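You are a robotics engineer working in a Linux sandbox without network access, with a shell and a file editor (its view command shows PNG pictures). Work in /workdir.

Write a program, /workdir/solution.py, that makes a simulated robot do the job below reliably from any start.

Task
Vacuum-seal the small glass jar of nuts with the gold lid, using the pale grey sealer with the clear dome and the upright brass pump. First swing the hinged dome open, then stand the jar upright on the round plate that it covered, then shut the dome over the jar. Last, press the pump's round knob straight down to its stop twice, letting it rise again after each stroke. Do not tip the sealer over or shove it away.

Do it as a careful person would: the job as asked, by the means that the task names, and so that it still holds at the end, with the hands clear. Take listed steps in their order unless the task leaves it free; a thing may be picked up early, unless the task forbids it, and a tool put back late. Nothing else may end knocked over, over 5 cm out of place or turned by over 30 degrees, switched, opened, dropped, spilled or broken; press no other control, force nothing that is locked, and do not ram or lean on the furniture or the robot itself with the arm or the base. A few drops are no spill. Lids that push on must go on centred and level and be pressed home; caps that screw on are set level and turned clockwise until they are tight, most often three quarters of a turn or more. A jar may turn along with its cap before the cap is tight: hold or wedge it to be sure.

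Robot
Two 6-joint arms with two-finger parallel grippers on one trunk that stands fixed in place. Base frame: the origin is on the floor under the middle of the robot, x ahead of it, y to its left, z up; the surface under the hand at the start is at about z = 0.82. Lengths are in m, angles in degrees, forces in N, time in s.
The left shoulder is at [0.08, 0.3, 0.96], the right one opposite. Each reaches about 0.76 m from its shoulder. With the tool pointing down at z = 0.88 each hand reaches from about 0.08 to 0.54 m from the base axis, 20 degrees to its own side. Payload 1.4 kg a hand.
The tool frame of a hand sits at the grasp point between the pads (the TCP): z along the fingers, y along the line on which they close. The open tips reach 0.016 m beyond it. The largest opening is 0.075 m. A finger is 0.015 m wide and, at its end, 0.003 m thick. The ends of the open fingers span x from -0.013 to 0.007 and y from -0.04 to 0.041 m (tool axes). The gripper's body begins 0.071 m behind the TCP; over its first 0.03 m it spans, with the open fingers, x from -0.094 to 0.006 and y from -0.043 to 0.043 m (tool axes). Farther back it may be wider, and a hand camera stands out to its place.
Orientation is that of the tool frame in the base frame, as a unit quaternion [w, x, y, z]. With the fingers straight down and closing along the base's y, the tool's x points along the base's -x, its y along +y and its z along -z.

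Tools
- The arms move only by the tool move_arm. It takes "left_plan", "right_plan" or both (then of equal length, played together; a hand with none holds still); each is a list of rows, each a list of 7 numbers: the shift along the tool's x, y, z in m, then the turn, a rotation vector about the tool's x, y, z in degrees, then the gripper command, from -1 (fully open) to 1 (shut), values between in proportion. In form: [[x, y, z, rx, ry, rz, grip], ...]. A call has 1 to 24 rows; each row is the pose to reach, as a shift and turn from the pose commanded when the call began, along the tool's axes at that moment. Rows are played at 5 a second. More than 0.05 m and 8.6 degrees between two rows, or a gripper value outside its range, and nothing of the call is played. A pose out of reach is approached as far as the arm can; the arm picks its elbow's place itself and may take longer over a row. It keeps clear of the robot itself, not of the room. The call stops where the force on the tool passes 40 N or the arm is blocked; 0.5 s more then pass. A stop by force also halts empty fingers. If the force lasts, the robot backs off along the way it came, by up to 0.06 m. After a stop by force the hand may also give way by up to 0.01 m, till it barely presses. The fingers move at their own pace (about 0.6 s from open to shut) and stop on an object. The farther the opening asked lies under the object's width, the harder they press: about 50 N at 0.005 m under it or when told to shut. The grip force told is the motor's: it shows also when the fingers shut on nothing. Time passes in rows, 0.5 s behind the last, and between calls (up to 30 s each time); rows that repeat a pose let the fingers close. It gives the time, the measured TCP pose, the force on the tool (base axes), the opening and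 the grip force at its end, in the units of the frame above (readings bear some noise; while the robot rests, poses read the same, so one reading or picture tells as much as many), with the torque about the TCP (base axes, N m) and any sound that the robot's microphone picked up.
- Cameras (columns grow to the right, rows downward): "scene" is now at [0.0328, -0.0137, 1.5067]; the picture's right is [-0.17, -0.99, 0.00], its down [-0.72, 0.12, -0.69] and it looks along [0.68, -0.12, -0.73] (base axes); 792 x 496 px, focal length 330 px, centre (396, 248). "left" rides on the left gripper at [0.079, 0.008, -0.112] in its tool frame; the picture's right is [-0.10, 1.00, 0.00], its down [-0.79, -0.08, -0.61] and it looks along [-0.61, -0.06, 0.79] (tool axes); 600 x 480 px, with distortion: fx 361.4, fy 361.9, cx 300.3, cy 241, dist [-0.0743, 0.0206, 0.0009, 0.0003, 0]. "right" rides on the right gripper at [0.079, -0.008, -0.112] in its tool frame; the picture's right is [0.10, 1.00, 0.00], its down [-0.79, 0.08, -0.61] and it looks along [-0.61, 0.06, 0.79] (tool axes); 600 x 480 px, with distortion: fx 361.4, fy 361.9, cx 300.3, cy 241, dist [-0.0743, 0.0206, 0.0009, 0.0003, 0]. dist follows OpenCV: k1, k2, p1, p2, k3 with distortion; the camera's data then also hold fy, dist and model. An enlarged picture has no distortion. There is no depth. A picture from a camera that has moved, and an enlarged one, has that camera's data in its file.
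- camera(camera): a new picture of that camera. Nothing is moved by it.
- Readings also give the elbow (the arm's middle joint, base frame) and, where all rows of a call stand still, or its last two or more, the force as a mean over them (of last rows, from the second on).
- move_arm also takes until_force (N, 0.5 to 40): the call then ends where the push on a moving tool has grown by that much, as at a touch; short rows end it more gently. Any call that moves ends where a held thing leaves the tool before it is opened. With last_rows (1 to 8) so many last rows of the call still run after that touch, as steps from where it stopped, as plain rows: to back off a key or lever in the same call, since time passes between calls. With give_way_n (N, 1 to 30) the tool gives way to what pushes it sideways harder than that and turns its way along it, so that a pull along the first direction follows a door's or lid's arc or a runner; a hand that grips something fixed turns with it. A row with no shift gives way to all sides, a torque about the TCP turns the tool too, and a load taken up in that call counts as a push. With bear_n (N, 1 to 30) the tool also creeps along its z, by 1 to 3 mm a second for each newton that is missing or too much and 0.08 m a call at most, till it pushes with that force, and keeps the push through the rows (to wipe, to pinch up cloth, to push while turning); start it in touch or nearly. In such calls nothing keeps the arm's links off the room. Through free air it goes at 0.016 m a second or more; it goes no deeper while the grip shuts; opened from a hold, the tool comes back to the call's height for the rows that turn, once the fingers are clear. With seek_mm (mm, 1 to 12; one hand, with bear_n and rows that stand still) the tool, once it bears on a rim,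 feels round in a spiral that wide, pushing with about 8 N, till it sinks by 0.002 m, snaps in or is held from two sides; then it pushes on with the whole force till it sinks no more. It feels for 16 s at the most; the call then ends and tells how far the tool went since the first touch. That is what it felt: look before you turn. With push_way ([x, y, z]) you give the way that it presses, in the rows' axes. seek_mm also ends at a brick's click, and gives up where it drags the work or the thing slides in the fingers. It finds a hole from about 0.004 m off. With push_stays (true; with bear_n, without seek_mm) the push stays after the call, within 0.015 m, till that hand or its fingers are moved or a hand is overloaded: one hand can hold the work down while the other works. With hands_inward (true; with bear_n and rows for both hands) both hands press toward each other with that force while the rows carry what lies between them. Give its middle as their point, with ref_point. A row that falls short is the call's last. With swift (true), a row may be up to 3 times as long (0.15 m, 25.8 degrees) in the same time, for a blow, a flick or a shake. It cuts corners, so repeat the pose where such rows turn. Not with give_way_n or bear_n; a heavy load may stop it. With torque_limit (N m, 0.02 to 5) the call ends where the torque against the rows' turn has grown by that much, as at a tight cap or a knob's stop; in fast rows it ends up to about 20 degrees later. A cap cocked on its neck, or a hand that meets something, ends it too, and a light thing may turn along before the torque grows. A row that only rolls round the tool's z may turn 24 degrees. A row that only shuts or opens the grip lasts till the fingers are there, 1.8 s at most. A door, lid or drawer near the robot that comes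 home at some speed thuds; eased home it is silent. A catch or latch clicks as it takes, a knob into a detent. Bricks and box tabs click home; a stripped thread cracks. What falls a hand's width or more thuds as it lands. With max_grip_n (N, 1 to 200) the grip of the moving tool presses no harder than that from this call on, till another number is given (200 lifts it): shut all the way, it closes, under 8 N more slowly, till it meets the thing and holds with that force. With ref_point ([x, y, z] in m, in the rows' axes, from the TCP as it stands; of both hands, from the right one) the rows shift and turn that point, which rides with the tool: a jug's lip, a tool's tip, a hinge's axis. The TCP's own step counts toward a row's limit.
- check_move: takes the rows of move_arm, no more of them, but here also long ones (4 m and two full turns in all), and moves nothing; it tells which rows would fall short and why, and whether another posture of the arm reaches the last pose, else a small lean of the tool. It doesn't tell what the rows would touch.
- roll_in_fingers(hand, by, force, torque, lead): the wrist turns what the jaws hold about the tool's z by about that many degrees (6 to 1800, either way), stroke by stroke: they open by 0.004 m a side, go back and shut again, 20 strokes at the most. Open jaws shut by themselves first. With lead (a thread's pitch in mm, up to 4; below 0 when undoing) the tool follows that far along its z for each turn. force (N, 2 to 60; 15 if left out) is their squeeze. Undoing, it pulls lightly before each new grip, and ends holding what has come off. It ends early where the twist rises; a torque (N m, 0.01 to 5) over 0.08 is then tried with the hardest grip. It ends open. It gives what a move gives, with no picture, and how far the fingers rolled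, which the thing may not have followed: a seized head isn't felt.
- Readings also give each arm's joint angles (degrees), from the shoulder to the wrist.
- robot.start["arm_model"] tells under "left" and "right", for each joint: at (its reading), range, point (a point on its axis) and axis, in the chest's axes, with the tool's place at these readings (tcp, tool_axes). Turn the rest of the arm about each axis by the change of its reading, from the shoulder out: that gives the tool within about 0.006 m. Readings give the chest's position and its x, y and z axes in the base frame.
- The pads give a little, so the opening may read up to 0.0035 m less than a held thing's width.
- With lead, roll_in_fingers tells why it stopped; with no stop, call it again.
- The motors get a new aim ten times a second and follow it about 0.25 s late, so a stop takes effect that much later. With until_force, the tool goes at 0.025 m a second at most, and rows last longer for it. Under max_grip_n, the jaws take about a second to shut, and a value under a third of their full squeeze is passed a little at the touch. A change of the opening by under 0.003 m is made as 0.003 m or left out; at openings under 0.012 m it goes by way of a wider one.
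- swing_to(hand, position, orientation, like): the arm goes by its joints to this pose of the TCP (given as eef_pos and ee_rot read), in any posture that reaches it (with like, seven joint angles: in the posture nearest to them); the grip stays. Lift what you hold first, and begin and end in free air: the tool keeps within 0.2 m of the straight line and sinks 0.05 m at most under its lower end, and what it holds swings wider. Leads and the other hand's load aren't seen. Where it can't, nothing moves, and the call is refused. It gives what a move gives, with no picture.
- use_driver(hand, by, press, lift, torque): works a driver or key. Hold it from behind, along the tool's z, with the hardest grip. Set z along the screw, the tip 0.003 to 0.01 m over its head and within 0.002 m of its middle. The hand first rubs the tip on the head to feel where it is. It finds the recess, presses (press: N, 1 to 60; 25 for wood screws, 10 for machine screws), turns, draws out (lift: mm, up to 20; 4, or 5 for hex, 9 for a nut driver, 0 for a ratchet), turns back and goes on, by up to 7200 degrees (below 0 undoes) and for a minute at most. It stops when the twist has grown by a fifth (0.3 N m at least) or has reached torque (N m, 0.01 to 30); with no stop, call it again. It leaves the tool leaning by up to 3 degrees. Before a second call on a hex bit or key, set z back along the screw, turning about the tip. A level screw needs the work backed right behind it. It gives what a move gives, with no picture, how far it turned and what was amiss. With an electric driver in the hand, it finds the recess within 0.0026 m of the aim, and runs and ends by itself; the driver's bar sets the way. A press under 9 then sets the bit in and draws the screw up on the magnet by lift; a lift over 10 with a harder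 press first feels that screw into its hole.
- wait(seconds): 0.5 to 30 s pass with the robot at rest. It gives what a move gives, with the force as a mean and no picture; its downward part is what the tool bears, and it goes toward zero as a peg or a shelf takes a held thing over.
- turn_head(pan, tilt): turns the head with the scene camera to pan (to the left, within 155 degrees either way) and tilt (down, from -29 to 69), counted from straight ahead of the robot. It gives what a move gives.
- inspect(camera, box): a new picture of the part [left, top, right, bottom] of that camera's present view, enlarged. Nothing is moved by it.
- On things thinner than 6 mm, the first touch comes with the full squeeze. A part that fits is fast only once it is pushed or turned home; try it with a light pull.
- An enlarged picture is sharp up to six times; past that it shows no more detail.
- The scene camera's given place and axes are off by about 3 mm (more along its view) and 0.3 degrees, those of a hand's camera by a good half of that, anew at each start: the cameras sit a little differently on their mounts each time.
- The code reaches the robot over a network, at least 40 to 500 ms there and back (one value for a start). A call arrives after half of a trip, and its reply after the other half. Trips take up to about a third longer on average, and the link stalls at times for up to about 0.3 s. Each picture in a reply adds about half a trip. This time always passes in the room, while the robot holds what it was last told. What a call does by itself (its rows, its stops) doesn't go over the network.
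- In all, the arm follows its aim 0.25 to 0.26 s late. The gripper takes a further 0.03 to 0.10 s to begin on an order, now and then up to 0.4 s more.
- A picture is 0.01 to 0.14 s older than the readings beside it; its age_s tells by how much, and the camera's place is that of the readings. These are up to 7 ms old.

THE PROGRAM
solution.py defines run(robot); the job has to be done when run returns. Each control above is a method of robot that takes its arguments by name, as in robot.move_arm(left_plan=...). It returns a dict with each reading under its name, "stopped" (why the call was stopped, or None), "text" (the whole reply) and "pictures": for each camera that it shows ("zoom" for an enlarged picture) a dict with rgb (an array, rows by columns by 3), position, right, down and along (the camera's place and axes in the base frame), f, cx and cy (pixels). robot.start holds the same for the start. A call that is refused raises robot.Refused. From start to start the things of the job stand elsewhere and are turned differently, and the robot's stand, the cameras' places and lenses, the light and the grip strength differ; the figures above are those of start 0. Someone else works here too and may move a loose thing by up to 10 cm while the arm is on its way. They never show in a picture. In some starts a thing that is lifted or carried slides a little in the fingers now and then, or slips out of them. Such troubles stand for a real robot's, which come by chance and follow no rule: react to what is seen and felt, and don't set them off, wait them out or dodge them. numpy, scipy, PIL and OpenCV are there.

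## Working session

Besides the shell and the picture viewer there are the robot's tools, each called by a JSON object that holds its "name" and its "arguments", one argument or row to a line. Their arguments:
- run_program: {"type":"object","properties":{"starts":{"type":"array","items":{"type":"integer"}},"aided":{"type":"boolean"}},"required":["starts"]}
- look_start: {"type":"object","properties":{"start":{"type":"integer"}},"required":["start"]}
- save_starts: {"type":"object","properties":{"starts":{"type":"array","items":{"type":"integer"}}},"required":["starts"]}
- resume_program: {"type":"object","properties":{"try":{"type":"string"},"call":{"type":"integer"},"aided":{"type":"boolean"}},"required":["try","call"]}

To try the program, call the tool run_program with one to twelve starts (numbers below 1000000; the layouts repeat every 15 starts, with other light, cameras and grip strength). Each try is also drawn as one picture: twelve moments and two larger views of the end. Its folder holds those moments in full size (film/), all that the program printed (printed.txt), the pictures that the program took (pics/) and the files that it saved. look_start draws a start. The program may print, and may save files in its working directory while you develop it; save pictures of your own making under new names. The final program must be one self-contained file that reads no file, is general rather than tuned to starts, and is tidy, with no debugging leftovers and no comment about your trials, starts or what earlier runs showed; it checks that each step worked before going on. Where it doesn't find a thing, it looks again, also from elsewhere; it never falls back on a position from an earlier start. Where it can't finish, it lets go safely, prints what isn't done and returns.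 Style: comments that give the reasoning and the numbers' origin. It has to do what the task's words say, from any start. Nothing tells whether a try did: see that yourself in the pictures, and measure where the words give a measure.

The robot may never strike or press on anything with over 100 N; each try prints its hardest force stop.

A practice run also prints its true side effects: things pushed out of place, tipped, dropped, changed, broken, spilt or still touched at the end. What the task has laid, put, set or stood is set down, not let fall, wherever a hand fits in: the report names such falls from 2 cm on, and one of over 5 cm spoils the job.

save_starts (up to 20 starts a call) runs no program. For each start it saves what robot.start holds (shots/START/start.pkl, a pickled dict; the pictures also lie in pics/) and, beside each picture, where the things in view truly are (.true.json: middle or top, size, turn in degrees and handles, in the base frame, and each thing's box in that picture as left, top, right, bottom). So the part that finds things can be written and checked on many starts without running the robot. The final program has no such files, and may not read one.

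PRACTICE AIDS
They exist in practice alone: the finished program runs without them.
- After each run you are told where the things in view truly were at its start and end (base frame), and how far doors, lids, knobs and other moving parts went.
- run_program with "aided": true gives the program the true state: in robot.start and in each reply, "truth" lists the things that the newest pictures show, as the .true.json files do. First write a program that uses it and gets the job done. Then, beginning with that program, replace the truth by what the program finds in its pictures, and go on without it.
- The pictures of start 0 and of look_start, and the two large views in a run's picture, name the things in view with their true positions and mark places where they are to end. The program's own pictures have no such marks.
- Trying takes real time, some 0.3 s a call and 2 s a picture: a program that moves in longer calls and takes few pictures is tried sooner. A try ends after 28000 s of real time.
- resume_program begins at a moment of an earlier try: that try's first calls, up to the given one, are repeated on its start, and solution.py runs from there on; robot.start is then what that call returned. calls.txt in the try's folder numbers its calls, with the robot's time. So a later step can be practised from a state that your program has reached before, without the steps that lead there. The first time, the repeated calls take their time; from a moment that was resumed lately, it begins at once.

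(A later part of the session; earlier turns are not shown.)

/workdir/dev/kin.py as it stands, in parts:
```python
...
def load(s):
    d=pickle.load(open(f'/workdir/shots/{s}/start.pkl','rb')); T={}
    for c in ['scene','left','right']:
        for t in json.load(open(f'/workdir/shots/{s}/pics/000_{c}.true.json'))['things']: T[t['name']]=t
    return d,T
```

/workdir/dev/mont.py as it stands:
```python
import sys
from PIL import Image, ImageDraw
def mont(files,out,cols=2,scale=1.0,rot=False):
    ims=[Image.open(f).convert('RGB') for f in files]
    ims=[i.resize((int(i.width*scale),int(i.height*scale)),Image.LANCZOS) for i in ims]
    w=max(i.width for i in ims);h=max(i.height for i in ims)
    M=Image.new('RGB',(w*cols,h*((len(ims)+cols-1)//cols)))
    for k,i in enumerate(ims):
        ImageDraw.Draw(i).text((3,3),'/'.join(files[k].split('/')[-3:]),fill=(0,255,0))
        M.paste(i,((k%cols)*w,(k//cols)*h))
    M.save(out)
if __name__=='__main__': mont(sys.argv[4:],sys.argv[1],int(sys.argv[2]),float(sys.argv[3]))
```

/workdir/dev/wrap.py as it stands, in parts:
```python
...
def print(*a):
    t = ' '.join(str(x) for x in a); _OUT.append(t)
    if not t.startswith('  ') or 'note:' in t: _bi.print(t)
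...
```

{"name": "run_program", "arguments": {
  "starts": [16,17,19,20],
  "aided": true
}}

```text
start 16: the program ran to its end; ended at 202 s after 132 calls; force stops 0; side effects: none; picture: runs/012_start16/film.png
truly, at the start (base frame, m): vacuum bell middle [0.657, -0.07, 0.925], turned to -0.0 degrees (shut 0.0, open 88.0); nut jar middle [0.478, 0.122, 0.864], turned -77.0 degrees; vacuum bell plate top [0.661, -0.07, 0.85], turned -90.0 degrees; vacuum pump middle [0.681, -0.195, 1.026], slid to -0.0 (shut 0.0, open 0.065); candle mould middle [0.48, 0.3, 0.865], turned 90.0 degrees; crown cap middle [0.459, -0.32, 0.823], turned 90.0 degrees; crown cap middle [0.469, -0.365, 0.823], turned 90.0 degrees; beeswax cake middle [0.47, 0.395, 0.831], turned 90.0 degrees; crown cap middle [0.468, -0.41, 0.823], turned 90.0 degrees; crown cap middle [0.467, -0.455, 0.823], turned 90.0 degrees; uncapped cider bottle middle [0.58, -0.335, 0.915], turned -90.0 degrees; nut jar lid middle [0.478, 0.122, 0.905], turned -77.0 degrees; beeswax cake middle [0.47, 0.47, 0.831], turned 90.0 degrees; uncapped cider bottle middle [0.58, -0.41, 0.915], turned -90.0 degrees; press bench crown cap drawer middle [0.548, 0.393, 0.688], slid to 0.0 (shut 0.0, open 0.344); vent button middle [0.561, -0.07, 0.852], slid to -0.0 (shut 0.0, open 0.003)
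truly, at the end (base frame, m): vacuum bell middle [0.657, -0.07, 0.925], turned to -0.0 degrees (shut 0.0, open 88.0); nut jar middle [0.666, -0.072, 0.894], turned -107.0 degrees; vacuum bell plate top [0.661, -0.07, 0.85], turned -90.0 degrees; vacuum pump middle [0.681, -0.195, 1.026], slid to -0.0 (shut 0.0, open 0.065); candle mould middle [0.48, 0.3, 0.865], turned 90.0 degrees; crown cap middle [0.459, -0.32, 0.823], turned 90.0 degrees; crown cap middle [0.469, -0.365, 0.823], turned 90.0 degrees; beeswax cake middle [0.47, 0.395, 0.831], turned 90.0 degrees; crown cap middle [0.468, -0.41, 0.823], turned 90.0 degrees; crown cap middle [0.467, -0.455, 0.823], turned 90.0 degrees; uncapped cider bottle middle [0.58, -0.335, 0.915], turned -90.0 degrees; beeswax cake middle [0.47, 0.47, 0.831], turned 90.0 degrees; uncapped cider bottle middle [0.58, -0.41, 0.915], turned -90.0 degrees; vent button middle [0.561, -0.07, 0.852], slid to -0.0 (shut 0.0, open 0.003); wax tap middle [0.687, 0.362, 1.003], turned to 0.0 degrees (shut 0.0, open 90.0); apple pulp cake middle [0.47, -0.62, 0.845], turned 90.0 degrees
truly, parts that move: vacuum bell turns from 0 (shut) to 88 (open) degrees: -0 at the start, -0 to 79.9 on the way, -0 at the end; vacuum pump slides from 0 (shut) to 65 (open) mm: -0 at the start, -0 to -0 on the way, -0 at the end; press bench crown cap drawer slides from 0 (shut) to 344 (open) mm: 0 at the start, 0 to 0 on the way, 0 at the end; vent button slides from 0 (shut) to 3 (open) mm: -0 at the start, -0 to -0 on the way, -0 at the end; wax tap turns from 0 (shut) to 90 (open) degrees: 0 at the start, 0 to 0 on the way, 0 at the end; wax melter dial turns from 0 (shut) to 160 (open) degrees: 0 at the start, 0 to 0 on the way, 0 at the end; press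 bench candle drawer slides from 0 (shut) to 344 (open) mm: 0 at the start, 0 to 0 on the way, 0 at the end; crown capper lever turns from 0 (shut) to 72 (open) degrees: 0 at the start, 0 to 0 on the way, 0 at the end
open_dome
  #18 note: ['stopped in row 8 (right hand): the arm was blocked; the commanded pose is now the measured one']
Trouble: stopped in row 8 (right hand): the arm was blocked; the commanded pose is now the measured one
open_dome
place_jar
shut_dome
  #95 note: ['heard: thud']
pump
Done.

start 17: the program ran to its end; ended at 190 s after 119 calls; force stops 0; side effects: none; picture: runs/012_start17/film.png
truly, at the start (base frame, m): vacuum bell middle [0.64, -0.07, 0.925], turned to -0.0 degrees (shut 0.0, open 88.0); nut jar middle [0.42, 0.214, 0.864], turned -22.0 degrees; vacuum bell plate top [0.644, -0.07, 0.85], turned -90.0 degrees; vacuum pump middle [0.664, -0.195, 1.026], slid to -0.0 (shut 0.0, open 0.065); candle mould middle [0.48, 0.3, 0.865], turned 90.0 degrees; crown cap middle [0.459, -0.32, 0.823], turned 90.0 degrees; nut jar lid middle [0.42, 0.214, 0.905], turned -22.0 degrees; crown cap middle [0.469, -0.365, 0.823], turned 90.0 degrees; beeswax cake middle [0.47, 0.395, 0.831], turned 90.0 degrees; crown cap middle [0.468, -0.41, 0.823], turned 90.0 degrees; crown cap middle [0.467, -0.455, 0.823], turned 90.0 degrees; uncapped cider bottle middle [0.58, -0.335, 0.915], turned -90.0 degrees; beeswax cake middle [0.47, 0.47, 0.831], turned 90.0 degrees; uncapped cider bottle middle [0.58, -0.41, 0.915], turned -90.0 degrees; press bench crown cap drawer middle [0.548, 0.393, 0.688], slid to 0.0 (shut 0.0, open 0.344); vent button middle [0.544, -0.07, 0.852], slid to -0.0 (shut 0.0, open 0.003)
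truly, at the end (base frame, m): vacuum bell middle [0.64, -0.07, 0.925], turned to -0.0 degrees (shut 0.0, open 88.0); nut jar middle [0.649, -0.069, 0.894], turned -56.0 degrees; vacuum bell plate top [0.644, -0.07, 0.85], turned -90.0 degrees; vacuum pump middle [0.664, -0.195, 1.026], slid to -0.0 (shut 0.0, open 0.065); candle mould middle [0.48, 0.3, 0.865], turned 90.0 degrees; crown cap middle [0.459, -0.32, 0.823], turned 90.0 degrees; beeswax cake middle [0.47, 0.395, 0.831], turned 90.0 degrees; crown cap middle [0.469, -0.365, 0.823], turned 90.0 degrees; crown cap middle [0.468, -0.41, 0.823], turned 90.0 degrees; beeswax cake middle [0.47, 0.47, 0.831], turned 90.0 degrees; crown cap middle [0.467, -0.455, 0.823], turned 90.0 degrees; uncapped cider bottle middle [0.58, -0.335, 0.915], turned -90.0 degrees; uncapped cider bottle middle [0.58, -0.41, 0.915], turned -90.0 degrees; vent button middle [0.544, -0.07, 0.852], slid to -0.0 (shut 0.0, open 0.003); wax tap middle [0.687, 0.362, 1.003], turned to 0.0 degrees (shut 0.0, open 90.0); apple pulp cake middle [0.47, -0.62, 0.845], turned 90.0 degrees
truly, parts that move: vacuum bell turns from 0 (shut) to 88 (open) degrees: -0 at the start, -0 to 86.4 on the way, -0 at the end; vacuum pump slides from 0 (shut) to 65 (open) mm: -0 at the start, -0 to 5.3 on the way, -0 at the end; press bench crown cap drawer slides from 0 (shut) to 344 (open) mm: 0 at the start, 0 to 0 on the way, 0 at the end; vent button slides from 0 (shut) to 3 (open) mm: -0 at the start, -0 to -0 on the way, -0 at the end; wax tap turns from 0 (shut) to 90 (open) degrees: 0 at the start, 0 to 0 on the way, 0 at the end; press bench candle drawer slides from 0 (shut) to 344 (open) mm: 0 at the start, 0 to 0 on the way, 0 at the end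; crown capper lever turns from 0 (shut) to 72 (open) degrees: 0 at the start, 0 to 0 on the way, 0 at the end; wax melter dial turns from 0 (shut) to 160 (open) degrees: 0 at the start, 0 to 0 on the way, 0 at the end
open_dome
place_jar
shut_dome
pump
  #99 note: ['stopped in row 13 (right hand): the arm was blocked (hand on something outside); the commanded pose is now the measured one']
Done.

start 19: the program ran to its end; ended at 198 s after 111 calls; force stops 0; side effects: none; picture: runs/012_start19/film.png
truly, at the start (base frame, m): vacuum bell middle [0.536, -0.07, 0.925], turned to -0.0 degrees (shut 0.0, open 88.0); nut jar middle [0.345, 0.181, 0.864], turned -117.0 degrees; vacuum bell plate top [0.54, -0.07, 0.85], turned -90.0 degrees; vacuum pump middle [0.56, -0.195, 1.026], slid to -0.0 (shut 0.0, open 0.065); candle mould middle [0.38, 0.3, 0.865], turned 90.0 degrees; crown cap middle [0.359, -0.32, 0.823], turned 90.0 degrees; crown cap middle [0.369, -0.365, 0.823], turned 90.0 degrees; beeswax cake middle [0.37, 0.395, 0.831], turned 90.0 degrees; nut jar lid middle [0.345, 0.181, 0.905], turned -117.0 degrees; crown cap middle [0.368, -0.41, 0.823], turned 90.0 degrees; crown cap middle [0.367, -0.455, 0.823], turned 90.0 degrees; uncapped cider bottle middle [0.48, -0.335, 0.915], turned -90.0 degrees; beeswax cake middle [0.37, 0.47, 0.831], turned 90.0 degrees; uncapped cider bottle middle [0.48, -0.41, 0.915], turned -90.0 degrees; press bench crown cap drawer middle [0.448, 0.393, 0.688], slid to 0.0 (shut 0.0, open 0.344); wax melter dial middle [0.62, 0.446, 0.895], turned to 0.0 degrees (shut 0.0, open 160.0)
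truly, at the end (base frame, m): vacuum bell middle [0.535, -0.07, 0.925], turned to -0.0 degrees (shut 0.0, open 88.0); nut jar middle [0.539, -0.071, 0.894], turned -148.0 degrees; vacuum bell plate top [0.54, -0.07, 0.85], turned -90.0 degrees; vacuum pump middle [0.56, -0.195, 1.026], slid to -0.0 (shut 0.0, open 0.065); candle mould middle [0.38, 0.3, 0.865], turned 90.0 degrees; crown cap middle [0.359, -0.32, 0.823], turned 90.0 degrees; crown cap middle [0.369, -0.365, 0.823], turned 90.0 degrees; beeswax cake middle [0.37, 0.395, 0.831], turned 90.0 degrees; uncapped cider bottle middle [0.48, -0.335, 0.915], turned -90.0 degrees; crown cap middle [0.368, -0.41, 0.823], turned 90.0 degrees; uncapped cider bottle middle [0.48, -0.41, 0.915], turned -90.0 degrees; crown cap middle [0.367, -0.455, 0.823], turned 90.0 degrees; beeswax cake middle [0.37, 0.47, 0.831], turned 90.0 degrees; wax tap middle [0.587, 0.362, 1.003], turned to 0.0 degrees (shut 0.0, open 90.0); vent button middle [0.44, -0.07, 0.852], slid to -0.0 (shut 0.0, open 0.003); nut jar lid middle [0.539, -0.07, 0.935], turned -148.0 degrees
truly, parts that move: vacuum bell turns from 0 (shut) to 88 (open) degrees: -0 at the start, -0 to 86.8 on the way, -0 at the end; vacuum pump slides from 0 (shut) to 65 (open) mm: -0 at the start, -0 to -0 on the way, -0 at the end; press bench crown cap drawer slides from 0 (shut) to 344 (open) mm: 0 at the start, 0 to 0 on the way, 0 at the end; wax melter dial turns from 0 (shut) to 160 (open) degrees: 0 at the start, 0 to 0 on the way, 0 at the end; vent button slides from 0 (shut) to 3 (open) mm: -0 at the start, -0 to -0 on the way, -0 at the end; wax tap turns from 0 (shut) to 90 (open) degrees: 0 at the start, 0 to 0 on the way, 0 at the end; press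 bench candle drawer slides from 0 (shut) to 344 (open) mm: 0 at the start, 0 to 0 on the way, 0 at the end; crown capper lever turns from 0 (shut) to 72 (open) degrees: 0 at the start, 0 to 0 on the way, 0 at the end
open_dome
place_jar
shut_dome
pump
Done.

start 20: the program ran to its end; ended at 214 s after 130 calls; force stops 0; side effects: none; picture: runs/012_start20/film.png
truly, at the start (base frame, m): vacuum bell middle [0.536, -0.116, 0.925], turned to -0.0 degrees (shut 0.0, open 88.0); nut jar middle [0.471, 0.116, 0.864], turned -120.0 degrees; vacuum bell plate top [0.54, -0.116, 0.85], turned -90.0 degrees; vacuum pump middle [0.56, -0.241, 1.026], slid to -0.0 (shut 0.0, open 0.065); candle mould middle [0.48, 0.3, 0.865], turned 90.0 degrees; crown cap middle [0.459, -0.32, 0.823], turned 90.0 degrees; crown cap middle [0.469, -0.365, 0.823], turned 90.0 degrees; beeswax cake middle [0.47, 0.395, 0.831], turned 90.0 degrees; crown cap middle [0.468, -0.41, 0.823], turned 90.0 degrees; crown cap middle [0.467, -0.455, 0.823], turned 90.0 degrees; uncapped cider bottle middle [0.58, -0.335, 0.915], turned -90.0 degrees; beeswax cake middle [0.47, 0.47, 0.831], turned 90.0 degrees; vent button middle [0.44, -0.116, 0.852], slid to -0.0 (shut 0.0, open 0.003); jar vacuum bell middle [0.53, -0.156, 0.89], turned -90.0 degrees; nut jar lid middle [0.471, 0.116, 0.905], turned -120.0 degrees; uncapped cider bottle middle [0.58, -0.41, 0.915], turned -90.0 degrees
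truly, at the end (base frame, m): vacuum bell middle [0.536, -0.116, 0.925], turned to -0.0 degrees (shut 0.0, open 88.0); nut jar middle [0.543, -0.118, 0.894], turned -144.0 degrees; vacuum bell plate top [0.54, -0.116, 0.85], turned -90.0 degrees; vacuum pump middle [0.56, -0.241, 1.026], slid to -0.0 (shut 0.0, open 0.065); candle mould middle [0.48, 0.3, 0.865], turned 90.0 degrees; crown cap middle [0.459, -0.32, 0.823], turned 90.0 degrees; crown cap middle [0.469, -0.365, 0.823], turned 90.0 degrees; beeswax cake middle [0.47, 0.395, 0.831], turned 90.0 degrees; vent button middle [0.44, -0.116, 0.852], slid to -0.0 (shut 0.0, open 0.003); crown cap middle [0.468, -0.41, 0.823], turned 90.0 degrees; crown cap middle [0.467, -0.455, 0.823], turned 90.0 degrees; nut jar lid middle [0.544, -0.119, 0.935], turned -144.0 degrees; beeswax cake middle [0.47, 0.47, 0.831], turned 90.0 degrees; uncapped cider bottle middle [0.58, -0.335, 0.915], turned -90.0 degrees; jar vacuum bell middle [0.53, -0.156, 0.89], turned -90.0 degrees; uncapped cider bottle middle [0.58, -0.41, 0.915], turned -90.0 degrees
truly, parts that move: vacuum bell turns from 0 (shut) to 88 (open) degrees: -0 at the start, -0 to 88 on the way, -0 at the end; vacuum pump slides from 0 (shut) to 65 (open) mm: -0 at the start, -0 to 11.7 on the way, -0 at the end; vent button slides from 0 (shut) to 3 (open) mm: -0 at the start, -0 to -0 on the way, -0 at the end; press bench crown cap drawer slides from 0 (shut) to 344 (open) mm: 0 at the start, 0 to 0 on the way, 0 at the end; wax tap turns from 0 (shut) to 90 (open) degrees: 0 at the start, 0 to 0 on the way, 0 at the end; press bench candle drawer slides from 0 (shut) to 344 (open) mm: 0 at the start, 0 to 0 on the way, 0 at the end; crown capper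 lever turns from 0 (shut) to 72 (open) degrees: 0 at the start, 0 to 0 on the way, 0 at the end; wax melter dial turns from 0 (shut) to 160 (open) degrees: 0 at the start, 0 to 0 on the way, 0 at the end
open_dome
place_jar
Trouble: the jar isn't between the fingers
place_jar
shut_dome
  #93 note: ['heard: thud']
pump
  #113 note: ['stopped in row 13 (right hand): the arm was blocked (hand on something outside); the commanded pose is now the measured one']
Done.
```

```bash
cd /workdir; cat runs/012_start16/dev.txt
```

```text
  #0 __init__ 0.93 [-1.4 -1.2 -1.1]
  #0 __init__ 0.72 [-1.4  0.3  2. ]
  #7 find_sealer 0.94 [ 0.656 -0.069  0.85 ]
  #8 find_jar 0.85 [0.473 0.123 0.82 ]
  t=8.6 angle=1.0 jar-plate=[-183.  192.  -30.] nb=3 TRUE angle=-0.0 jar-plate=[-183.  192.  -30.]
open_dome
  #9 reach calls=1 miss=[ 1.9 -3.5 -2.2] rot=[-0.1  0.5  0.1] trim=[0. 0. 0. 0. 0. 0.] w=0.075
  #10 sealer 0.89 [ 1.7 -3.7  9. ] [ 0.3  3.3 -1.4]
  #12 reach calls=2 miss=[-1.6  0.9  1.1] rot=[-0.  -0.   0.1] trim=[-0.3  1.  -1.  -0.4 -0.4 -0.4] w=0.075
  #13 dome 0.83 [-0.5  3.7 -2. ] [ 0.7  0.1 -0.1]
  #14 reach calls=1 miss=[-0.6 -0.   1.1] rot=[-0.1 -0.2  0. ] trim=[-0.3  1.  -1.  -0.4 -0.4 -0.4] w=0.075
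  #16 grip w=0.0114 f=22.3
  #18 note: ['stopped in row 8 (right hand): the arm was blocked; the commanded pose is now the measured one']
Trouble: stopped in row 8 (right hand): the arm was blocked; the commanded pose is now the measured one
  #19 grip w=0.075 f=0.0
  #25 find_sealer 0.94 [ 0.656 -0.069  0.85 ]
  #26 find_jar 0.85 [0.473 0.123 0.82 ]
  t=38.6 angle=12.0 jar-plate=[-183.  192.  -30.] nb=4 TRUE angle=12.7 jar-plate=[-183.  192.  -30.]
open_dome
  #27 reach calls=1 miss=[ 2.7 -2.9 -1.2] rot=[-0.4  0.4  0.2] trim=[0. 0. 0. 0. 0. 0.] w=0.075
  #28 sealer 0.90 [ 0.6 -3.2  1. ] [-0.7 -0.   0.1]
  #30 reach calls=2 miss=[0.3 0.3 0.1] rot=[ 0.2 -0.   0.3] trim=[-0.3  0.6 -0.5 -0.7 -0.5 -0.3] w=0.075
  #31 dome 0.66 [ 4.6  2.2 -3.4] [ 0.1 -0.4  0.1]
  #32 reach calls=1 miss=[ 0.6 -0.2 -0.2] rot=[ 0.2 -0.4  0. ] trim=[-0.3  0.6 -0.5 -0.7 -0.5 -0.3] w=0.075
  #34 grip w=0.0114 f=22.5
    widest=83 stretch=1.0 log=26/3.2 44/3.4 62/3.5 74/3.6 80/3.5 angle=82.9188
  #42 grip w=0.075 f=0.1
  #48 find_sealer 0.97 [ 0.656 -0.069  0.85 ]
  #49 find_jar 0.86 [0.473 0.123 0.82 ]
  t=78.2 angle=80.5 jar-plate=[-183.  192.  -30.] nb=4 TRUE angle=79.8 jar-plate=[-183.  192.  -30.]
place_jar
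    room=0.0246 arm=right skew=0.0 pitch=40.0 yaw=0.0
  #50 reach calls=1 miss=[-0.8 -1.  -4. ] rot=[-0.2  0.2 -0.3] trim=[0. 0. 0. 0. 0. 0.] w=0.075
  #51 jar 0.80 [-1.  -2.   0.3] [-0.4  0.7  1.6]
  #53 reach calls=2 miss=[-2.   0.5  0.1] rot=[ 0.2 -0.1  0.1] trim=[ 0.1  0.7 -0.8 -0.2 -0.  -0.4] w=0.075
  #54 jar 0.74 [ 0.5 -0.3 -0.3] [ 0.6  0.5 -0.6]
  #57 reach calls=3 miss=[ 2.  -0.6  0.7] rot=[ 0.2  0.  -0.3] trim=[-0.   0.5  0.5 -0.6 -0.3  0.5] w=0.075
  #58 jar 0.84 [ 1.3 -1.4  0.9] [-0.6 -0.3  1. ]
  #60 reach calls=2 miss=[1.4 0.9 0.2] rot=[ 0.1  0.4 -0. ] trim=[ 0.1  0.9 -0.8  0.6  0.3 -0.1] w=0.075
  #61 jar 0.67 [-2.1 -3.1  1.6] [0.1 1.  0.5]
  #62 grip w=0.0708 f=32.1
  #64 reach calls=2 miss=[-3.8 -1.5 -2.2] rot=[-0.  -0.3  0.1] trim=[ 0.2 -1.2 -0.5  0.2  0.2  0.2] w=0.0708
  #65 look_at_held 0.68 [0. 0. 0.]
  #67 reach calls=2 miss=[ 0.7  0.7 -0.5] rot=[-0.  -0.2 -0.2] trim=[-0.2 -1.   0.6 -0.6 -0.3  0.1] w=0.0708
  #68 look_at_held 0.71 [ 0.2 -0.1 -0.3]
  #69 sealer 0.77 [-0.2  2.9 -0.1] [-1.8 -1.5 -1.4]
  #71 reach calls=2 miss=[ 0.3 -0.4  0.7] rot=[ 0.1 -0.  -0. ] trim=[-0.2  1.  -1.1  0.7  0.1  0.4] w=0.0708
  #74 grip w=0.075 f=0.0
  #80 find_sealer 0.92 [ 0.656 -0.069  0.85 ]
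  #81 find_jar 0.87 [ 0.66  -0.071  0.85 ]
  t=122.3 angle=80.5 jar-plate=[ 4. -2.  0.] nb=3 TRUE angle=79.8 jar-plate=[ 5. -2.  0.]
shut_dome
  #82 reach calls=1 miss=[ 0.7 -2.7 -2.5] rot=[-0.   0.3  0.1] trim=[0. 0. 0. 0. 0. 0.] w=0.075
  #83 sealer 0.86 [-2.7  0.1  1.4] [ 1.7 -0.2 -1.5]
  #85 reach calls=2 miss=[ 1.3 -0.4  0.6] rot=[ 0.1  0.2 -0.2] trim=[-0.2  0.9 -0.9  0.9 -0.2 -0.2] w=0.075
  #86 dome 0.70 [8.2 4.  4.1] [-0.5 -0.8  0.2]
  #87 reach calls=1 miss=[ 0.2 -0.8 -0.4] rot=[-0.2  0.2  0. ] trim=[-0.2  0.9 -0.9  0.9 -0.2 -0.2] w=0.075
  #89 grip w=0.0126 f=16.3
  #95 note: ['heard: thud']
    widest=80.5 stretch=1.0 log=64/3.4 47/3.8 28/3.5 8/2.6 2/2.2 angle=-1.5261
  #98 grip w=0.0747 f=0.2
  #104 find_sealer 0.90 [ 0.656 -0.069  0.85 ]
  t=163.5 angle=0.0 jar-plate=[ 4. -2.  1.] nb=3 TRUE angle=-0.0 jar-plate=[ 5. -2.  0.]
  #105 needle 0.99 [ 0.656 -0.069  0.85 ]
pump
  #106 reach calls=1 miss=[ 1.7 -1.4 -2.4] rot=[-0.1  0.3  0.3] trim=[0. 0. 0. 0. 0. 0.] w=0.0747
  #107 sealer 0.86 [-6.9 -3.1 -2.3] [ 0.8  0.6 -0.1]
  #108 reach calls=1 miss=[-2.   0.3 -3.1] rot=[ 0.2 -0.3  0. ] trim=[0. 0. 0. 0. 0. 0.] w=0.0183
  #109 pump 0.91 [ 0.1  3.9 -2.5] [-0.7  0.9  1.2]
  #110 reach calls=1 miss=[-2.6  2.3 -2.6] rot=[ 0.5 -0.1  0.2] trim=[0. 0. 0. 0. 0. 0.] w=0.0054
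  #111 pump 0.80 [ 0.1 -0.7 -0.2] [0.1 0.1 0.1]
  #113 reach calls=2 miss=[-1.7 -0.1 -0.2] rot=[-0.2 -0.3 -0.1] trim=[-0.1  0.6  0.4 -0.5  0.1 -0.5] w=0.0054
  #115 needle 0.99 [ 0.656 -0.069  0.85 ]
    needle=36.2705 share=0.9825
  #119 reach calls=4 miss=[ 1.8 -0.1 -0.6] rot=[-0.2  0.2  0.2] trim=[-0.1 -0.9 -0.2 -0.2 -0.3 -0.1] w=0.0054
  #120 pump 0.81 [ 1.  -0.4 -0.2] [0.1 0.3 0. ]
  #123 reach calls=3 miss=[-3.6  0.4 -1.8] rot=[ 0.  -0.4 -0. ] trim=[-0.   0.2  0.2 -0.2  0.1  0.1] w=0.0054
  #125 needle 0.99 [ 0.656 -0.069  0.85 ]
    needle=67.022 share=0.9738
  #131 find_sealer 0.90 [ 0.656 -0.069  0.85 ]
  t=201.0 angle=0.0 jar-plate=[ 4. -2.  1.] nb=3 TRUE angle=-0.0 jar-plate=[ 5. -2.  0.]
  #132 needle 0.99 [ 0.656 -0.069  0.85 ]
    needle=67.046 share=0.0009
Done.
```

```bash
cd /workdir; cat runs/012_start20/dev.txt; grep -h "needle\|widest" runs/012_start17/dev.txt runs/012_start19/dev.txt
```

```text
  #0 __init__ 0.94 [0.2 2.1 1.8]
  #0 __init__ 0.96 [-4.2  0.7  0.7]
  #7 find_sealer 0.95 [ 0.541 -0.116  0.852]
  #8 find_jar 0.84 [0.472 0.115 0.821]
  t=9.3 angle=0.0 jar-plate=[-69. 232. -31.] nb=4 TRUE angle=-0.0 jar-plate=[-69. 232. -30.]
open_dome
  #9 reach calls=1 miss=[-2.  -0.8 -0.9] rot=[ 0.1 -0.3  0.3] trim=[0. 0. 0. 0. 0. 0.] w=0.0749
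  #10 sealer 0.94 [-1.8 -0.7  0.5] [ 0.4 -0.1 -0.3]
  #11 reach calls=1 miss=[ 2.1 -0.6 -2.8] rot=[-0.2 -0.   0. ] trim=[0. 0. 0. 0. 0. 0.] w=0.0749
  #12 dome 0.82 [  5.9   1.4 -11.5] [ 0.1 -0.4 -0. ]
  #14 reach calls=2 miss=[-1. -1.  1.] rot=[-0.  -0.  -0.1] trim=[-0.3  0.5 -0.6 -0.5 -0.4 -0.3] w=0.0749
  #16 grip w=0.0108 f=17.5
    widest=85 stretch=0.0 log=9/4.9 30/4.0 48/3.8 66/4.0 78/3.4 83/2.7 angle=84.7606
  #25 grip w=0.0749 f=0.1
  #31 find_sealer 0.96 [ 0.541 -0.116  0.851]
  #32 find_jar 0.84 [0.472 0.116 0.821]
  t=54.9 angle=88.0 jar-plate=[-69. 232. -31.] nb=3 TRUE angle=88.0 jar-plate=[-69. 232. -30.]
place_jar
    room=0.0251 arm=right skew=0.0 pitch=40.0 yaw=-0.0
  #33 reach calls=1 miss=[-2.6  0.6 -2.8] rot=[ 0.2 -0.   0.1] trim=[0. 0. 0. 0. 0. 0.] w=0.0749
  #34 jar 0.87 [-7.2  0.3 11.7] [-0.1  1.6 -0.1]
  #35 reach calls=1 miss=[ 2.2  1.2 -2.3] rot=[-0.4  0.4  0.1] trim=[0. 0. 0. 0. 0. 0.] w=0.0749
  #36 jar 0.83 [ 1.3 -0.5 -1.2] [-0.1  0.5  0.3]
  #39 reach calls=3 miss=[-0.4  0.4  0.1] rot=[-0.1  0.1  0.1] trim=[-0.3  0.5  0.2 -0.3 -0.1 -0.4] w=0.0749
  #40 jar 0.82 [1.6 0.7 1.2] [ 0.2 -0.3 -0.4]
  #41 reach calls=1 miss=[ 1.2 -1.4 -0.6] rot=[-0.1 -0.6  0. ] trim=[-0.3  0.5  0.2 -0.3 -0.1 -0.4] w=0.0749
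  #42 jar 0.73 [ 2.8 -1.9 -8.2] [-0.6 -0.7  1.1]
Trouble: the jar isn't between the fingers
  #48 find_sealer 0.96 [ 0.541 -0.116  0.851]
  #49 find_jar 0.83 [0.472 0.116 0.821]
  t=79.3 angle=88.0 jar-plate=[-69. 232. -31.] nb=3 TRUE angle=88.0 jar-plate=[-69. 232. -30.]
place_jar
    room=0.0252 arm=right skew=0.0 pitch=40.0 yaw=0.0
  #50 reach calls=1 miss=[-0.7 -0.5 -4.4] rot=[-0.2  0.  -0.4] trim=[0. 0. 0. 0. 0. 0.] w=0.0749
  #51 jar 0.84 [-5.9 -0.1  7.9] [ 0.7  0.8 -0.7]
  #52 reach calls=1 miss=[ 1.6 -0.5 -2.5] rot=[-0.4 -0.   0.1] trim=[0. 0. 0. 0. 0. 0.] w=0.0749
  #53 jar 0.82 [ 0.7  0.8 -0.7] [-0.2  0.6 -0. ]
  #57 reach calls=4 miss=[-0.7 -0.4  0. ] rot=[ 0.3 -0.2  0. ] trim=[-0.2  0.4  0.4 -0.2 -0.1  0.2] w=0.0749
  #58 jar 0.83 [ 1.1 -0.1  1.7] [-0.  -0.2  0. ]
  #59 reach calls=1 miss=[ 2.  -0.4 -1.2] rot=[ 0.3 -0.1 -0. ] trim=[-0.2  0.4  0.4 -0.2 -0.1  0.2] w=0.0749
  #60 jar 0.75 [-0.5  0.8  0.1] [ 0.1  0.5 -0.3]
  #61 grip w=0.0691 f=34.7
  #63 reach calls=2 miss=[-1.4  0.7 -1. ] rot=[ 0.2 -0.  -0.1] trim=[-0.  -1.1 -0.7  0.4  0.1  0.1] w=0.0691
  #64 look_at_held 0.77 [ 1.3  0.3 -1.3]
  #66 reach calls=2 miss=[-1.7 -0.8 -1.3] rot=[ 0.2 -0.1 -0.2] trim=[-0.2 -0.8  0.6 -0.9 -0.4 -0.3] w=0.0691
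  #67 look_at_held 0.72 [0. 0. 0.]
  #68 sealer 0.91 [ 0.4 -0.3 -0.4] [-0.3 -1.8  0.1]
  #70 reach calls=2 miss=[ 1.7 -0.5  0.5] rot=[0.  0.2 0. ] trim=[ 0.   0.7 -0.6  0.2  0.1 -0.4] w=0.0691
  #73 grip w=0.0749 f=0.2
  #79 find_sealer 0.90 [ 0.541 -0.116  0.851]
  #80 find_jar 0.86 [ 0.544 -0.119  0.851]
  t=127.7 angle=88.0 jar-plate=[ 3. -2. -0.] nb=4 TRUE angle=88.0 jar-plate=[ 3. -2.  0.]
shut_dome
  #81 reach calls=1 miss=[-2.8 -0.2 -2.7] rot=[ 0.3 -0.  -0.1] trim=[0. 0. 0. 0. 0. 0.] w=0.0749
  #82 sealer 0.90 [-0.6 -1.5  0.4] [ 0.2 -0.4  0. ]
  #84 reach calls=2 miss=[-1.9  0.3 -0. ] rot=[ 0.3 -0.5 -0.1] trim=[-0.2  0.7 -0.1 -0.9 -0.1 -0.2] w=0.0749
  #85 dome 0.81 [11.   3.2  1.4] [ 0.1 -3.3  0. ]
  #86 reach calls=1 miss=[-1.8 -0.9  2.8] rot=[ 0.  -0.9 -0.2] trim=[-0.2  0.7 -0.1 -0.9 -0.1 -0.2] w=0.0749
  #88 grip w=0.0112 f=17.3
  #93 note: ['heard: thud']
    widest=88.0 stretch=0.0 log=73/4.2 57/5.5 39/5.6 15/3.4 angle=0.6723
  #96 grip w=0.0745 f=0.1
  #102 find_sealer 0.89 [ 0.541 -0.116  0.852]
  t=172.4 angle=0.0 jar-plate=[ 4. -2. -1.] nb=4 TRUE angle=-0.0 jar-plate=[ 3. -2.  0.]
  #103 needle 0.99 [ 0.541 -0.116  0.852]
pump
  #104 reach calls=1 miss=[-1.6 -1.6 -1. ] rot=[-0.1 -0.1  0.2] trim=[0. 0. 0. 0. 0. 0.] w=0.0745
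  #105 sealer 0.88 [-9.9 -3.  -1.3] [-0.1  3.1 -0. ]
  #106 reach calls=1 miss=[ 1.1  0.1 -1.7] rot=[-0.   0.4 -0.1] trim=[0. 0. 0. 0. 0. 0.] w=0.0266
  #107 pump 0.90 [-0.2  2.1  0.9] [-0.3 -0.4 -0. ]
  #109 reach calls=2 miss=[-1.7  0.2  0.7] rot=[ 0.  -0.2 -0.1] trim=[ 0.1  0.5 -0.5 -0.7  0.4 -0.1] w=0.0068
  #110 pump 0.79 [-0.4 -0.7 -0.9] [ 0.1 -0.   0.1]
  #112 reach calls=2 miss=[ 0.  -0.8  0.1] rot=[-0.1 -0.2 -0.4] trim=[ 0.   0.6  0.7 -0.9  0.1 -0.3] w=0.0068
  #113 note: ['stopped in row 13 (right hand): the arm was blocked (hand on something outside); the commanded pose is now the measured one']
  #116 needle 0.99 [ 0.541 -0.116  0.852]
    needle=42.6296 share=1.1506
  #119 reach calls=3 miss=[2.5 0.  1. ] rot=[0.3 0.1 0.1] trim=[ 0.  -0.1  0.5 -0.6 -0.1  0.4] w=0.0068
  #120 pump 0.78 [ 0.3 -0.2 -0.1] [0.  0.  0.1]
  #121 reach calls=1 miss=[-1.5  1.1 -1.5] rot=[ 0.4 -0.1  0.2] trim=[ 0.  -0.1  0.5 -0.6 -0.1  0.4] w=0.0068
  #123 needle 0.99 [ 0.541 -0.116  0.852]
    needle=72.3056 share=0.97
  #129 find_sealer 0.89 [ 0.541 -0.116  0.852]
  t=212.5 angle=0.0 jar-plate=[ 4. -2. -1.] nb=4 TRUE angle=-0.0 jar-plate=[ 3. -2.  0.]
  #130 needle 0.99 [ 0.541 -0.116  0.852]
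    needle=72.2812 share=-0.0009
Done.
    widest=85 stretch=1.0 log=6/5.0 25/4.8 45/4.0 64/2.9 77/2.3 83/1.3 angle=85.3574
    widest=86.5 stretch=1.0 log=70/3.0 50/2.5 31/2.0 11/1.5 5/1.8 angle=1.1078
  #88 needle 0.99 [ 0.646 -0.073  0.85 ]
  #102 needle 0.99 [ 0.646 -0.073  0.85 ]
    needle=39.2543 share=1.0642
  #112 needle 0.99 [ 0.646 -0.073  0.85 ]
    needle=69.3248 share=0.9664
  #119 needle 0.99 [ 0.646 -0.073  0.85 ]
    needle=69.3392 share=0.0005
    widest=85 stretch=0.0 log=9/5.0 27/5.1 44/5.3 62/5.7 76/5.6 82/5.0 angle=85.3689
    widest=87.5 stretch=0.0 log=72/3.8 55/4.3 37/4.4 15/2.9 3/1.7 2/2.5 angle=1.8677
  #87 needle 0.99 [ 0.542 -0.068  0.853]
  #97 needle 0.99 [ 0.542 -0.068  0.853]
    needle=36.2165 share=0.9791
  #104 needle 0.99 [ 0.542 -0.068  0.853]
    needle=66.9538 share=0.9731
  #111 needle 0.99 [ 0.542 -0.068  0.854]
    needle=66.8835 share=-0.0026
```

```bash
cd /workdir; cat > dev/calls.py <<'EOF'
import pickle, sys, numpy as np
np.set_printoptions(precision=4, suppress=True, linewidth=200)
d=sys.argv[1]; log=pickle.load(open(d+'/log.pkl','rb'))
side=sys.argv[4] if len(sys.argv)>4 else 'right'
for i in range(int(sys.argv[2]), int(sys.argv[3])+1):
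    n,k,e=log[i]
    T={t['name']:t for t in e.get('truth',[])}
    s=f"#{i} {n} t={e.get('time')} "
    if n=='move_arm':
        p=np.array(k.get(side+'_plan', [[0]*7])); s+=f"rows={len(p)} last={p[-1].round(3)} "
    s+=f"pos={e.get(side+'_eef_pos')} F={e.get(side+'_wrist_force')} w={e.get(side+'_gripper_width')} stop={e.get('stopped')}"
    if 'vacuum bell' in T: s+=f" bell={T['vacuum bell'].get('now')}"
    if 'vacuum pump' in T: s+=f" pump={T['vacuum pump'].get('now')}"
    print(s)
EOF
python3 dev/calls.py runs/012_start16 15 19; python3 dev/calls.py runs/012_start16 34 42;  python3 dev/calls.py runs/012_start16 89 98; python3 dev/calls.py runs/012_start20 88 96; python3 dev/calls.py runs/012_start20 112 123
```

```text
#15 move_arm t=19.9 rows=4 last=[ 0.002 -0.001  0.03   0.003 -0.014 -0.009 -1.   ] pos=[0.5619, -0.0661, 0.9175] F=[-4.3, -1.8, -0.2] w=0.075 stop=None bell=-0.0 pump=-0.0
#16 move_arm t=24.5 rows=3 last=[ 0.  0. -0. -0.  0. -0.  1.] pos=[0.5643, -0.0642, 0.9193] F=[-0.3, 0.4, 0.5] w=0.0114 stop=None bell=-0.0 pump=-0.0
#17 move_arm t=26.9 rows=9 last=[-0.08   0.003 -0.013 -2.587 -9.987  0.374  1.   ] pos=[0.5693, -0.0661, 0.9328] F=[-0.7, 3.4, -4.2] w=0.0114 stop=None bell=3.3 pump=-0.0
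#18 move_arm t=29.7 rows=8 last=[-0.049  0.001  0.001 -0.849 -7.169  2.002  1.   ] pos=[0.5781, -0.0651, 0.9584] F=[0.9, 1.4, -1.1] w=0.0114 stop=stopped in row 8 (right hand): the arm was blocked; the commanded pose is now the measured one bell=12.7 pump=-0.0
#19 move_arm t=31.3 rows=3 last=[ 0. -0.  0. -0. -0.  0. -1.] pos=[0.5797, -0.0645, 0.9605] F=[1.1, 2.2, 0.4] w=0.075 stop=None bell=12.7 pump=-0.0
#34 move_arm t=54.2 rows=3 last=[-0.  0. -0.  0.  0.  0.  1.] pos=[0.5781, -0.0652, 0.9564] F=[-4.7, -2.4, -0.4] w=0.0114 stop=None bell=12.7 pump=-0.0
#35 move_arm t=56.6 rows=9 last=[-0.08   0.     0.003 -2.423 -9.914  0.398  1.   ] pos=[0.601, -0.0664, 0.9941] F=[-8.7, -1.2, -1.1] w=0.0114 stop=None bell=26.0 pump=-0.0
#36 move_arm t=58.6 rows=7 last=[-0.047 -0.004  0.023 -1.662 -6.37  -0.354  1.   ] pos=[0.6421, -0.0676, 1.0331] F=[-6.2, -1.6, -1.6] w=0.0111 stop=None bell=43.6 pump=-0.0
#37 move_arm t=60.6 rows=7 last=[-0.023 -0.008  0.044 -2.091 -4.725 -1.324  1.   ] pos=[0.6948, -0.0674, 1.0554] F=[-12.4, -4.0, -4.0] w=0.0111 stop=None bell=60.7 pump=-0.0
#38 move_arm t=63.2 rows=7 last=[ 0.001 -0.008  0.038 -1.566 -2.755 -0.81   1.   ] pos=[0.7349, -0.0673, 1.0595] F=[-10.3, -1.8, -1.7] w=0.012 stop=None bell=72.6 pump=-0.0
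#39 move_arm t=65.2 rows=7 last=[ 0.004 -0.004  0.016 -0.01   0.505 -0.17   1.   ] pos=[0.7517, -0.0667, 1.0591] F=[-11.5, -2.1, -1.6] w=0.0123 stop=None bell=77.4 pump=-0.0
#40 move_arm t=67.2 rows=7 last=[ 0.004 -0.002  0.011 -0.019  0.555 -0.107  1.   ] pos=[0.7641, -0.0648, 1.0831] F=[-10.8, -2.4, 0.8] w=0.0123 stop=None bell=79.6 pump=-0.0
#41 move_arm t=68.4 rows=3 last=[-0.023  0.011 -0.003 -0.938 -3.367  3.26   1.   ] pos=[0.7662, -0.0632, 1.0618] F=[-3.2, 0.8, -2.9] w=0.012 stop=None bell=79.8 pump=-0.0
#42 move_arm t=70.0 rows=3 last=[ 0.  0.  0. -0.  0.  0. -1.] pos=[0.7672, -0.0636, 1.0704] F=[7.9, 3.6, 0.6] w=0.075 stop=None bell=79.8 pump=-0.0
#89 move_arm t=138.3 rows=3 last=[-0.  0. -0.  0.  0.  0.  1.] pos=[0.7481, -0.0678, 1.0639] F=[5.3, 1.8, 2.4] w=0.0126 stop=None bell=79.9 pump=-0.0
#90 move_arm t=140.4 rows=7 last=[ 0.02   0.014 -0.058  1.227  6.321 -0.298  1.   ] pos=[0.6963, -0.065, 1.06] F=[14.2, 6.2, 2.3] w=0.0114 stop=None bell=65.0 pump=-0.0
#91 move_arm t=142.4 rows=7 last=[ 0.047  0.007 -0.045  2.172  8.884 -0.705  1.   ] pos=[0.6464, -0.0641, 1.0413] F=[9.3, 4.5, 4.1] w=0.0111 stop=None bell=48.9 pump=-0.0
#92 move_arm t=144.4 rows=7 last=[ 0.058  0.002 -0.028  2.542  7.795 -0.144  1.   ] pos=[0.6013, -0.0638, 1.0039] F=[2.7, 1.3, 4.1] w=0.0111 stop=None bell=30.4 pump=-0.0
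#93 move_arm t=146.5 rows=7 last=[ 0.056  0.001 -0.005  2.404  6.092  1.066  1.   ] pos=[0.5676, -0.0644, 0.9483] F=[2.4, 1.6, 1.0] w=0.0111 stop=None bell=9.7 pump=-0.0
#94 move_arm t=148.5 rows=7 last=[0.015 0.001 0.006 0.829 1.146 1.52  1.   ] pos=[0.561, -0.0641, 0.9295] F=[1.3, 2.5, 2.9] w=0.0111 stop=None bell=3.5 pump=-0.0
#95 move_arm t=150.5 rows=7 last=[0.005 0.001 0.003 0.263 0.422 0.536 1.   ] pos=[0.5588, -0.0636, 0.9187] F=[-0.6, 0.3, 1.2] w=0.0108 stop=None bell=0.1 pump=-0.0
#96 move_arm t=152.5 rows=7 last=[ 0.029 -0.005  0.002  0.78   4.742 -2.338  1.   ] pos=[0.5583, -0.0632, 0.9175] F=[0.8, 1.5, 4.4] w=0.0108 stop=None bell=-0.0 pump=-0.0
#97 move_arm t=154.1 rows=5 last=[-0.045  0.011 -0.006 -2.172 -7.129  2.848  1.   ] pos=[0.559, -0.0637, 0.9189] F=[-5.8, -2.7, 0.5] w=0.0108 stop=None bell=-0.0 pump=-0.0
#98 move_arm t=155.9 rows=3 last=[-0.  0.  0.  0. -0. -0. -1.] pos=[0.5595, -0.0635, 0.9185] F=[-0.6, -0.3, 1.0] w=0.0747 stop=None bell=-0.0 pump=-0.0
#88 move_arm t=147.1 rows=3 last=[-0. -0.  0.  0. -0. -0.  1.] pos=[0.6641, -0.1177, 1.0527] F=[-3.3, -1.3, 0.4] w=0.0112 stop=None bell=88.0 pump=-0.0
#89 move_arm t=149.3 rows=7 last=[ 0.03   0.002 -0.058 -0.177  2.857 -0.799  1.   ] pos=[0.6112, -0.1149, 1.0575] F=[6.9, 1.8, 1.0] w=0.0108 stop=None bell=72.8 pump=-0.0
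#90 move_arm t=151.4 rows=7 last=[ 0.052 -0.    -0.041  0.033  6.806 -1.689  1.   ] pos=[0.5601, -0.1145, 1.0478] F=[5.2, 2.0, 4.3] w=0.0108 stop=None bell=57.5 pump=-0.0
#91 move_arm t=153.6 rows=7 last=[ 0.062 -0.001 -0.025  0.296  6.1   -1.444  1.   ] pos=[0.5068, -0.115, 1.0212] F=[0.9, 1.1, 7.4] w=0.0108 stop=None bell=39.8 pump=-0.0
#92 move_arm t=155.8 rows=7 last=[ 0.062 -0.    -0.006  0.294  4.089 -0.327  1.   ] pos=[0.4528, -0.117, 0.9599] F=[-5.8, -0.9, 6.7] w=0.0112 stop=None bell=14.8 pump=-0.0
#93 move_arm t=158.2 rows=8 last=[ 0.028  0.004  0.011 -0.36  -0.865  1.884  1.   ] pos=[0.4336, -0.1169, 0.9145] F=[-1.0, 1.0, 5.7] w=0.0108 stop=None bell=-0.0 pump=-0.0
#94 move_arm t=160.5 rows=8 last=[ 0.04  -0.005  0.008  0.76   5.23  -1.794  1.   ] pos=[0.4329, -0.1163, 0.9124] F=[-6.6, -0.5, 14.5] w=0.0112 stop=None bell=-0.0 pump=-0.0
#95 move_arm t=162.2 rows=5 last=[-0.046  0.011 -0.014 -2.02  -7.784  2.892  1.   ] pos=[0.4337, -0.1165, 0.9144] F=[-5.7, -2.2, 1.3] w=0.0108 stop=None bell=-0.0 pump=-0.0
#96 move_arm t=164.4 rows=3 last=[ 0.  0.  0. -0.  0. -0. -1.] pos=[0.4334, -0.1161, 0.9147] F=[1.0, -0.2, -0.1] w=0.0745 stop=None bell=-0.0 pump=-0.0
#112 move_arm t=187.6 rows=2 last=[ 0.011  0.    -0.001 -0.273  1.116 -0.145  0.85 ] pos=[0.568, -0.2414, 1.0645] F=[-0.1, -0.1, 3.9] w=0.0068 stop=None bell=-0.0 pump=-0.0
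#113 move_arm t=190.9 rows=22 last=[-0.026 -0.    -0.003 -0.     0.    -0.     0.85 ] pos=[0.5783, -0.2394, 1.051] F=[-1.3, -0.7, 6.0] w=0.0068 stop=stopped in row 13 (right hand): the arm was blocked (hand on something outside); the commanded pose is now the measured one bell=-0.0 pump=0.0117
#114 move_arm t=192.3 rows=3 last=[-0.098 -0.002 -0.013  0.488  0.231 -0.827  0.85 ] pos=[0.5697, -0.2413, 1.0677] F=[-2.2, -0.9, -4.4] w=0.0068 stop=None bell=-0.0 pump=-0.0
#115 swing_to t=193.3 pos=[0.5708, -0.2413, 1.0813] F=[4.9, 0.7, 2.7] w=0.0068 stop=None bell=-0.0 pump=-0.0
#116 inspect t=None pos=None F=None w=None stop=None bell=-0.0 pump=-0.0
#117 move_arm t=194.9 rows=2 last=[ 0.015  0.     0.002 -0.     0.    -0.     0.85 ] pos=[0.5688, -0.2415, 1.0724] F=[1.4, 0.3, 2.4] w=0.0068 stop=None bell=-0.0 pump=-0.0
#118 move_arm t=196.1 rows=2 last=[-0.003  0.001 -0.001 -0.31  -0.297  0.42   0.85 ] pos=[0.5685, -0.2406, 1.0723] F=[2.1, 0.6, 0.9] w=0.0068 stop=None bell=-0.0 pump=-0.0
#119 move_arm t=197.3 rows=2 last=[-0.003  0.    -0.001  0.111 -0.284  0.209  0.85 ] pos=[0.5685, -0.2405, 1.0729] F=[4.3, 0.7, 1.6] w=0.0068 stop=None bell=-0.0 pump=-0.0
#120 camera t=None pos=None F=None w=None stop=None bell=-0.0 pump=-0.0
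#121 move_arm t=199.2 rows=3 last=[ 0.01   0.     0.002 -0.002 -0.037 -0.148  0.85 ] pos=[0.5666, -0.2395, 1.0666] F=[0.6, 0.6, 0.3] w=0.0068 stop=None bell=-0.0 pump=-0.0
#122 move_arm t=204.4 rows=22 last=[-0.026  0.    -0.004  0.     0.     0.     0.85 ] pos=[0.5661, -0.2401, 1.0807] F=[-0.4, 0.5, -3.8] w=0.0068 stop=None bell=-0.0 pump=-0.0
#123 inspect t=None pos=None F=None w=None stop=None bell=-0.0 pump=-0.0
```

```bash
cd /workdir; python3 dev/mont.py tmp/m.png 3 1.0 runs/012_start20/fit_040.jpg runs/012_start20/fit_042.jpg runs/012_start20/fit_060.jpg runs/012_start16/fit_058.jpg runs/012_start16/fit_061.jpg runs/012_start16/fit_065.jpg
```

```text
(no output)
```

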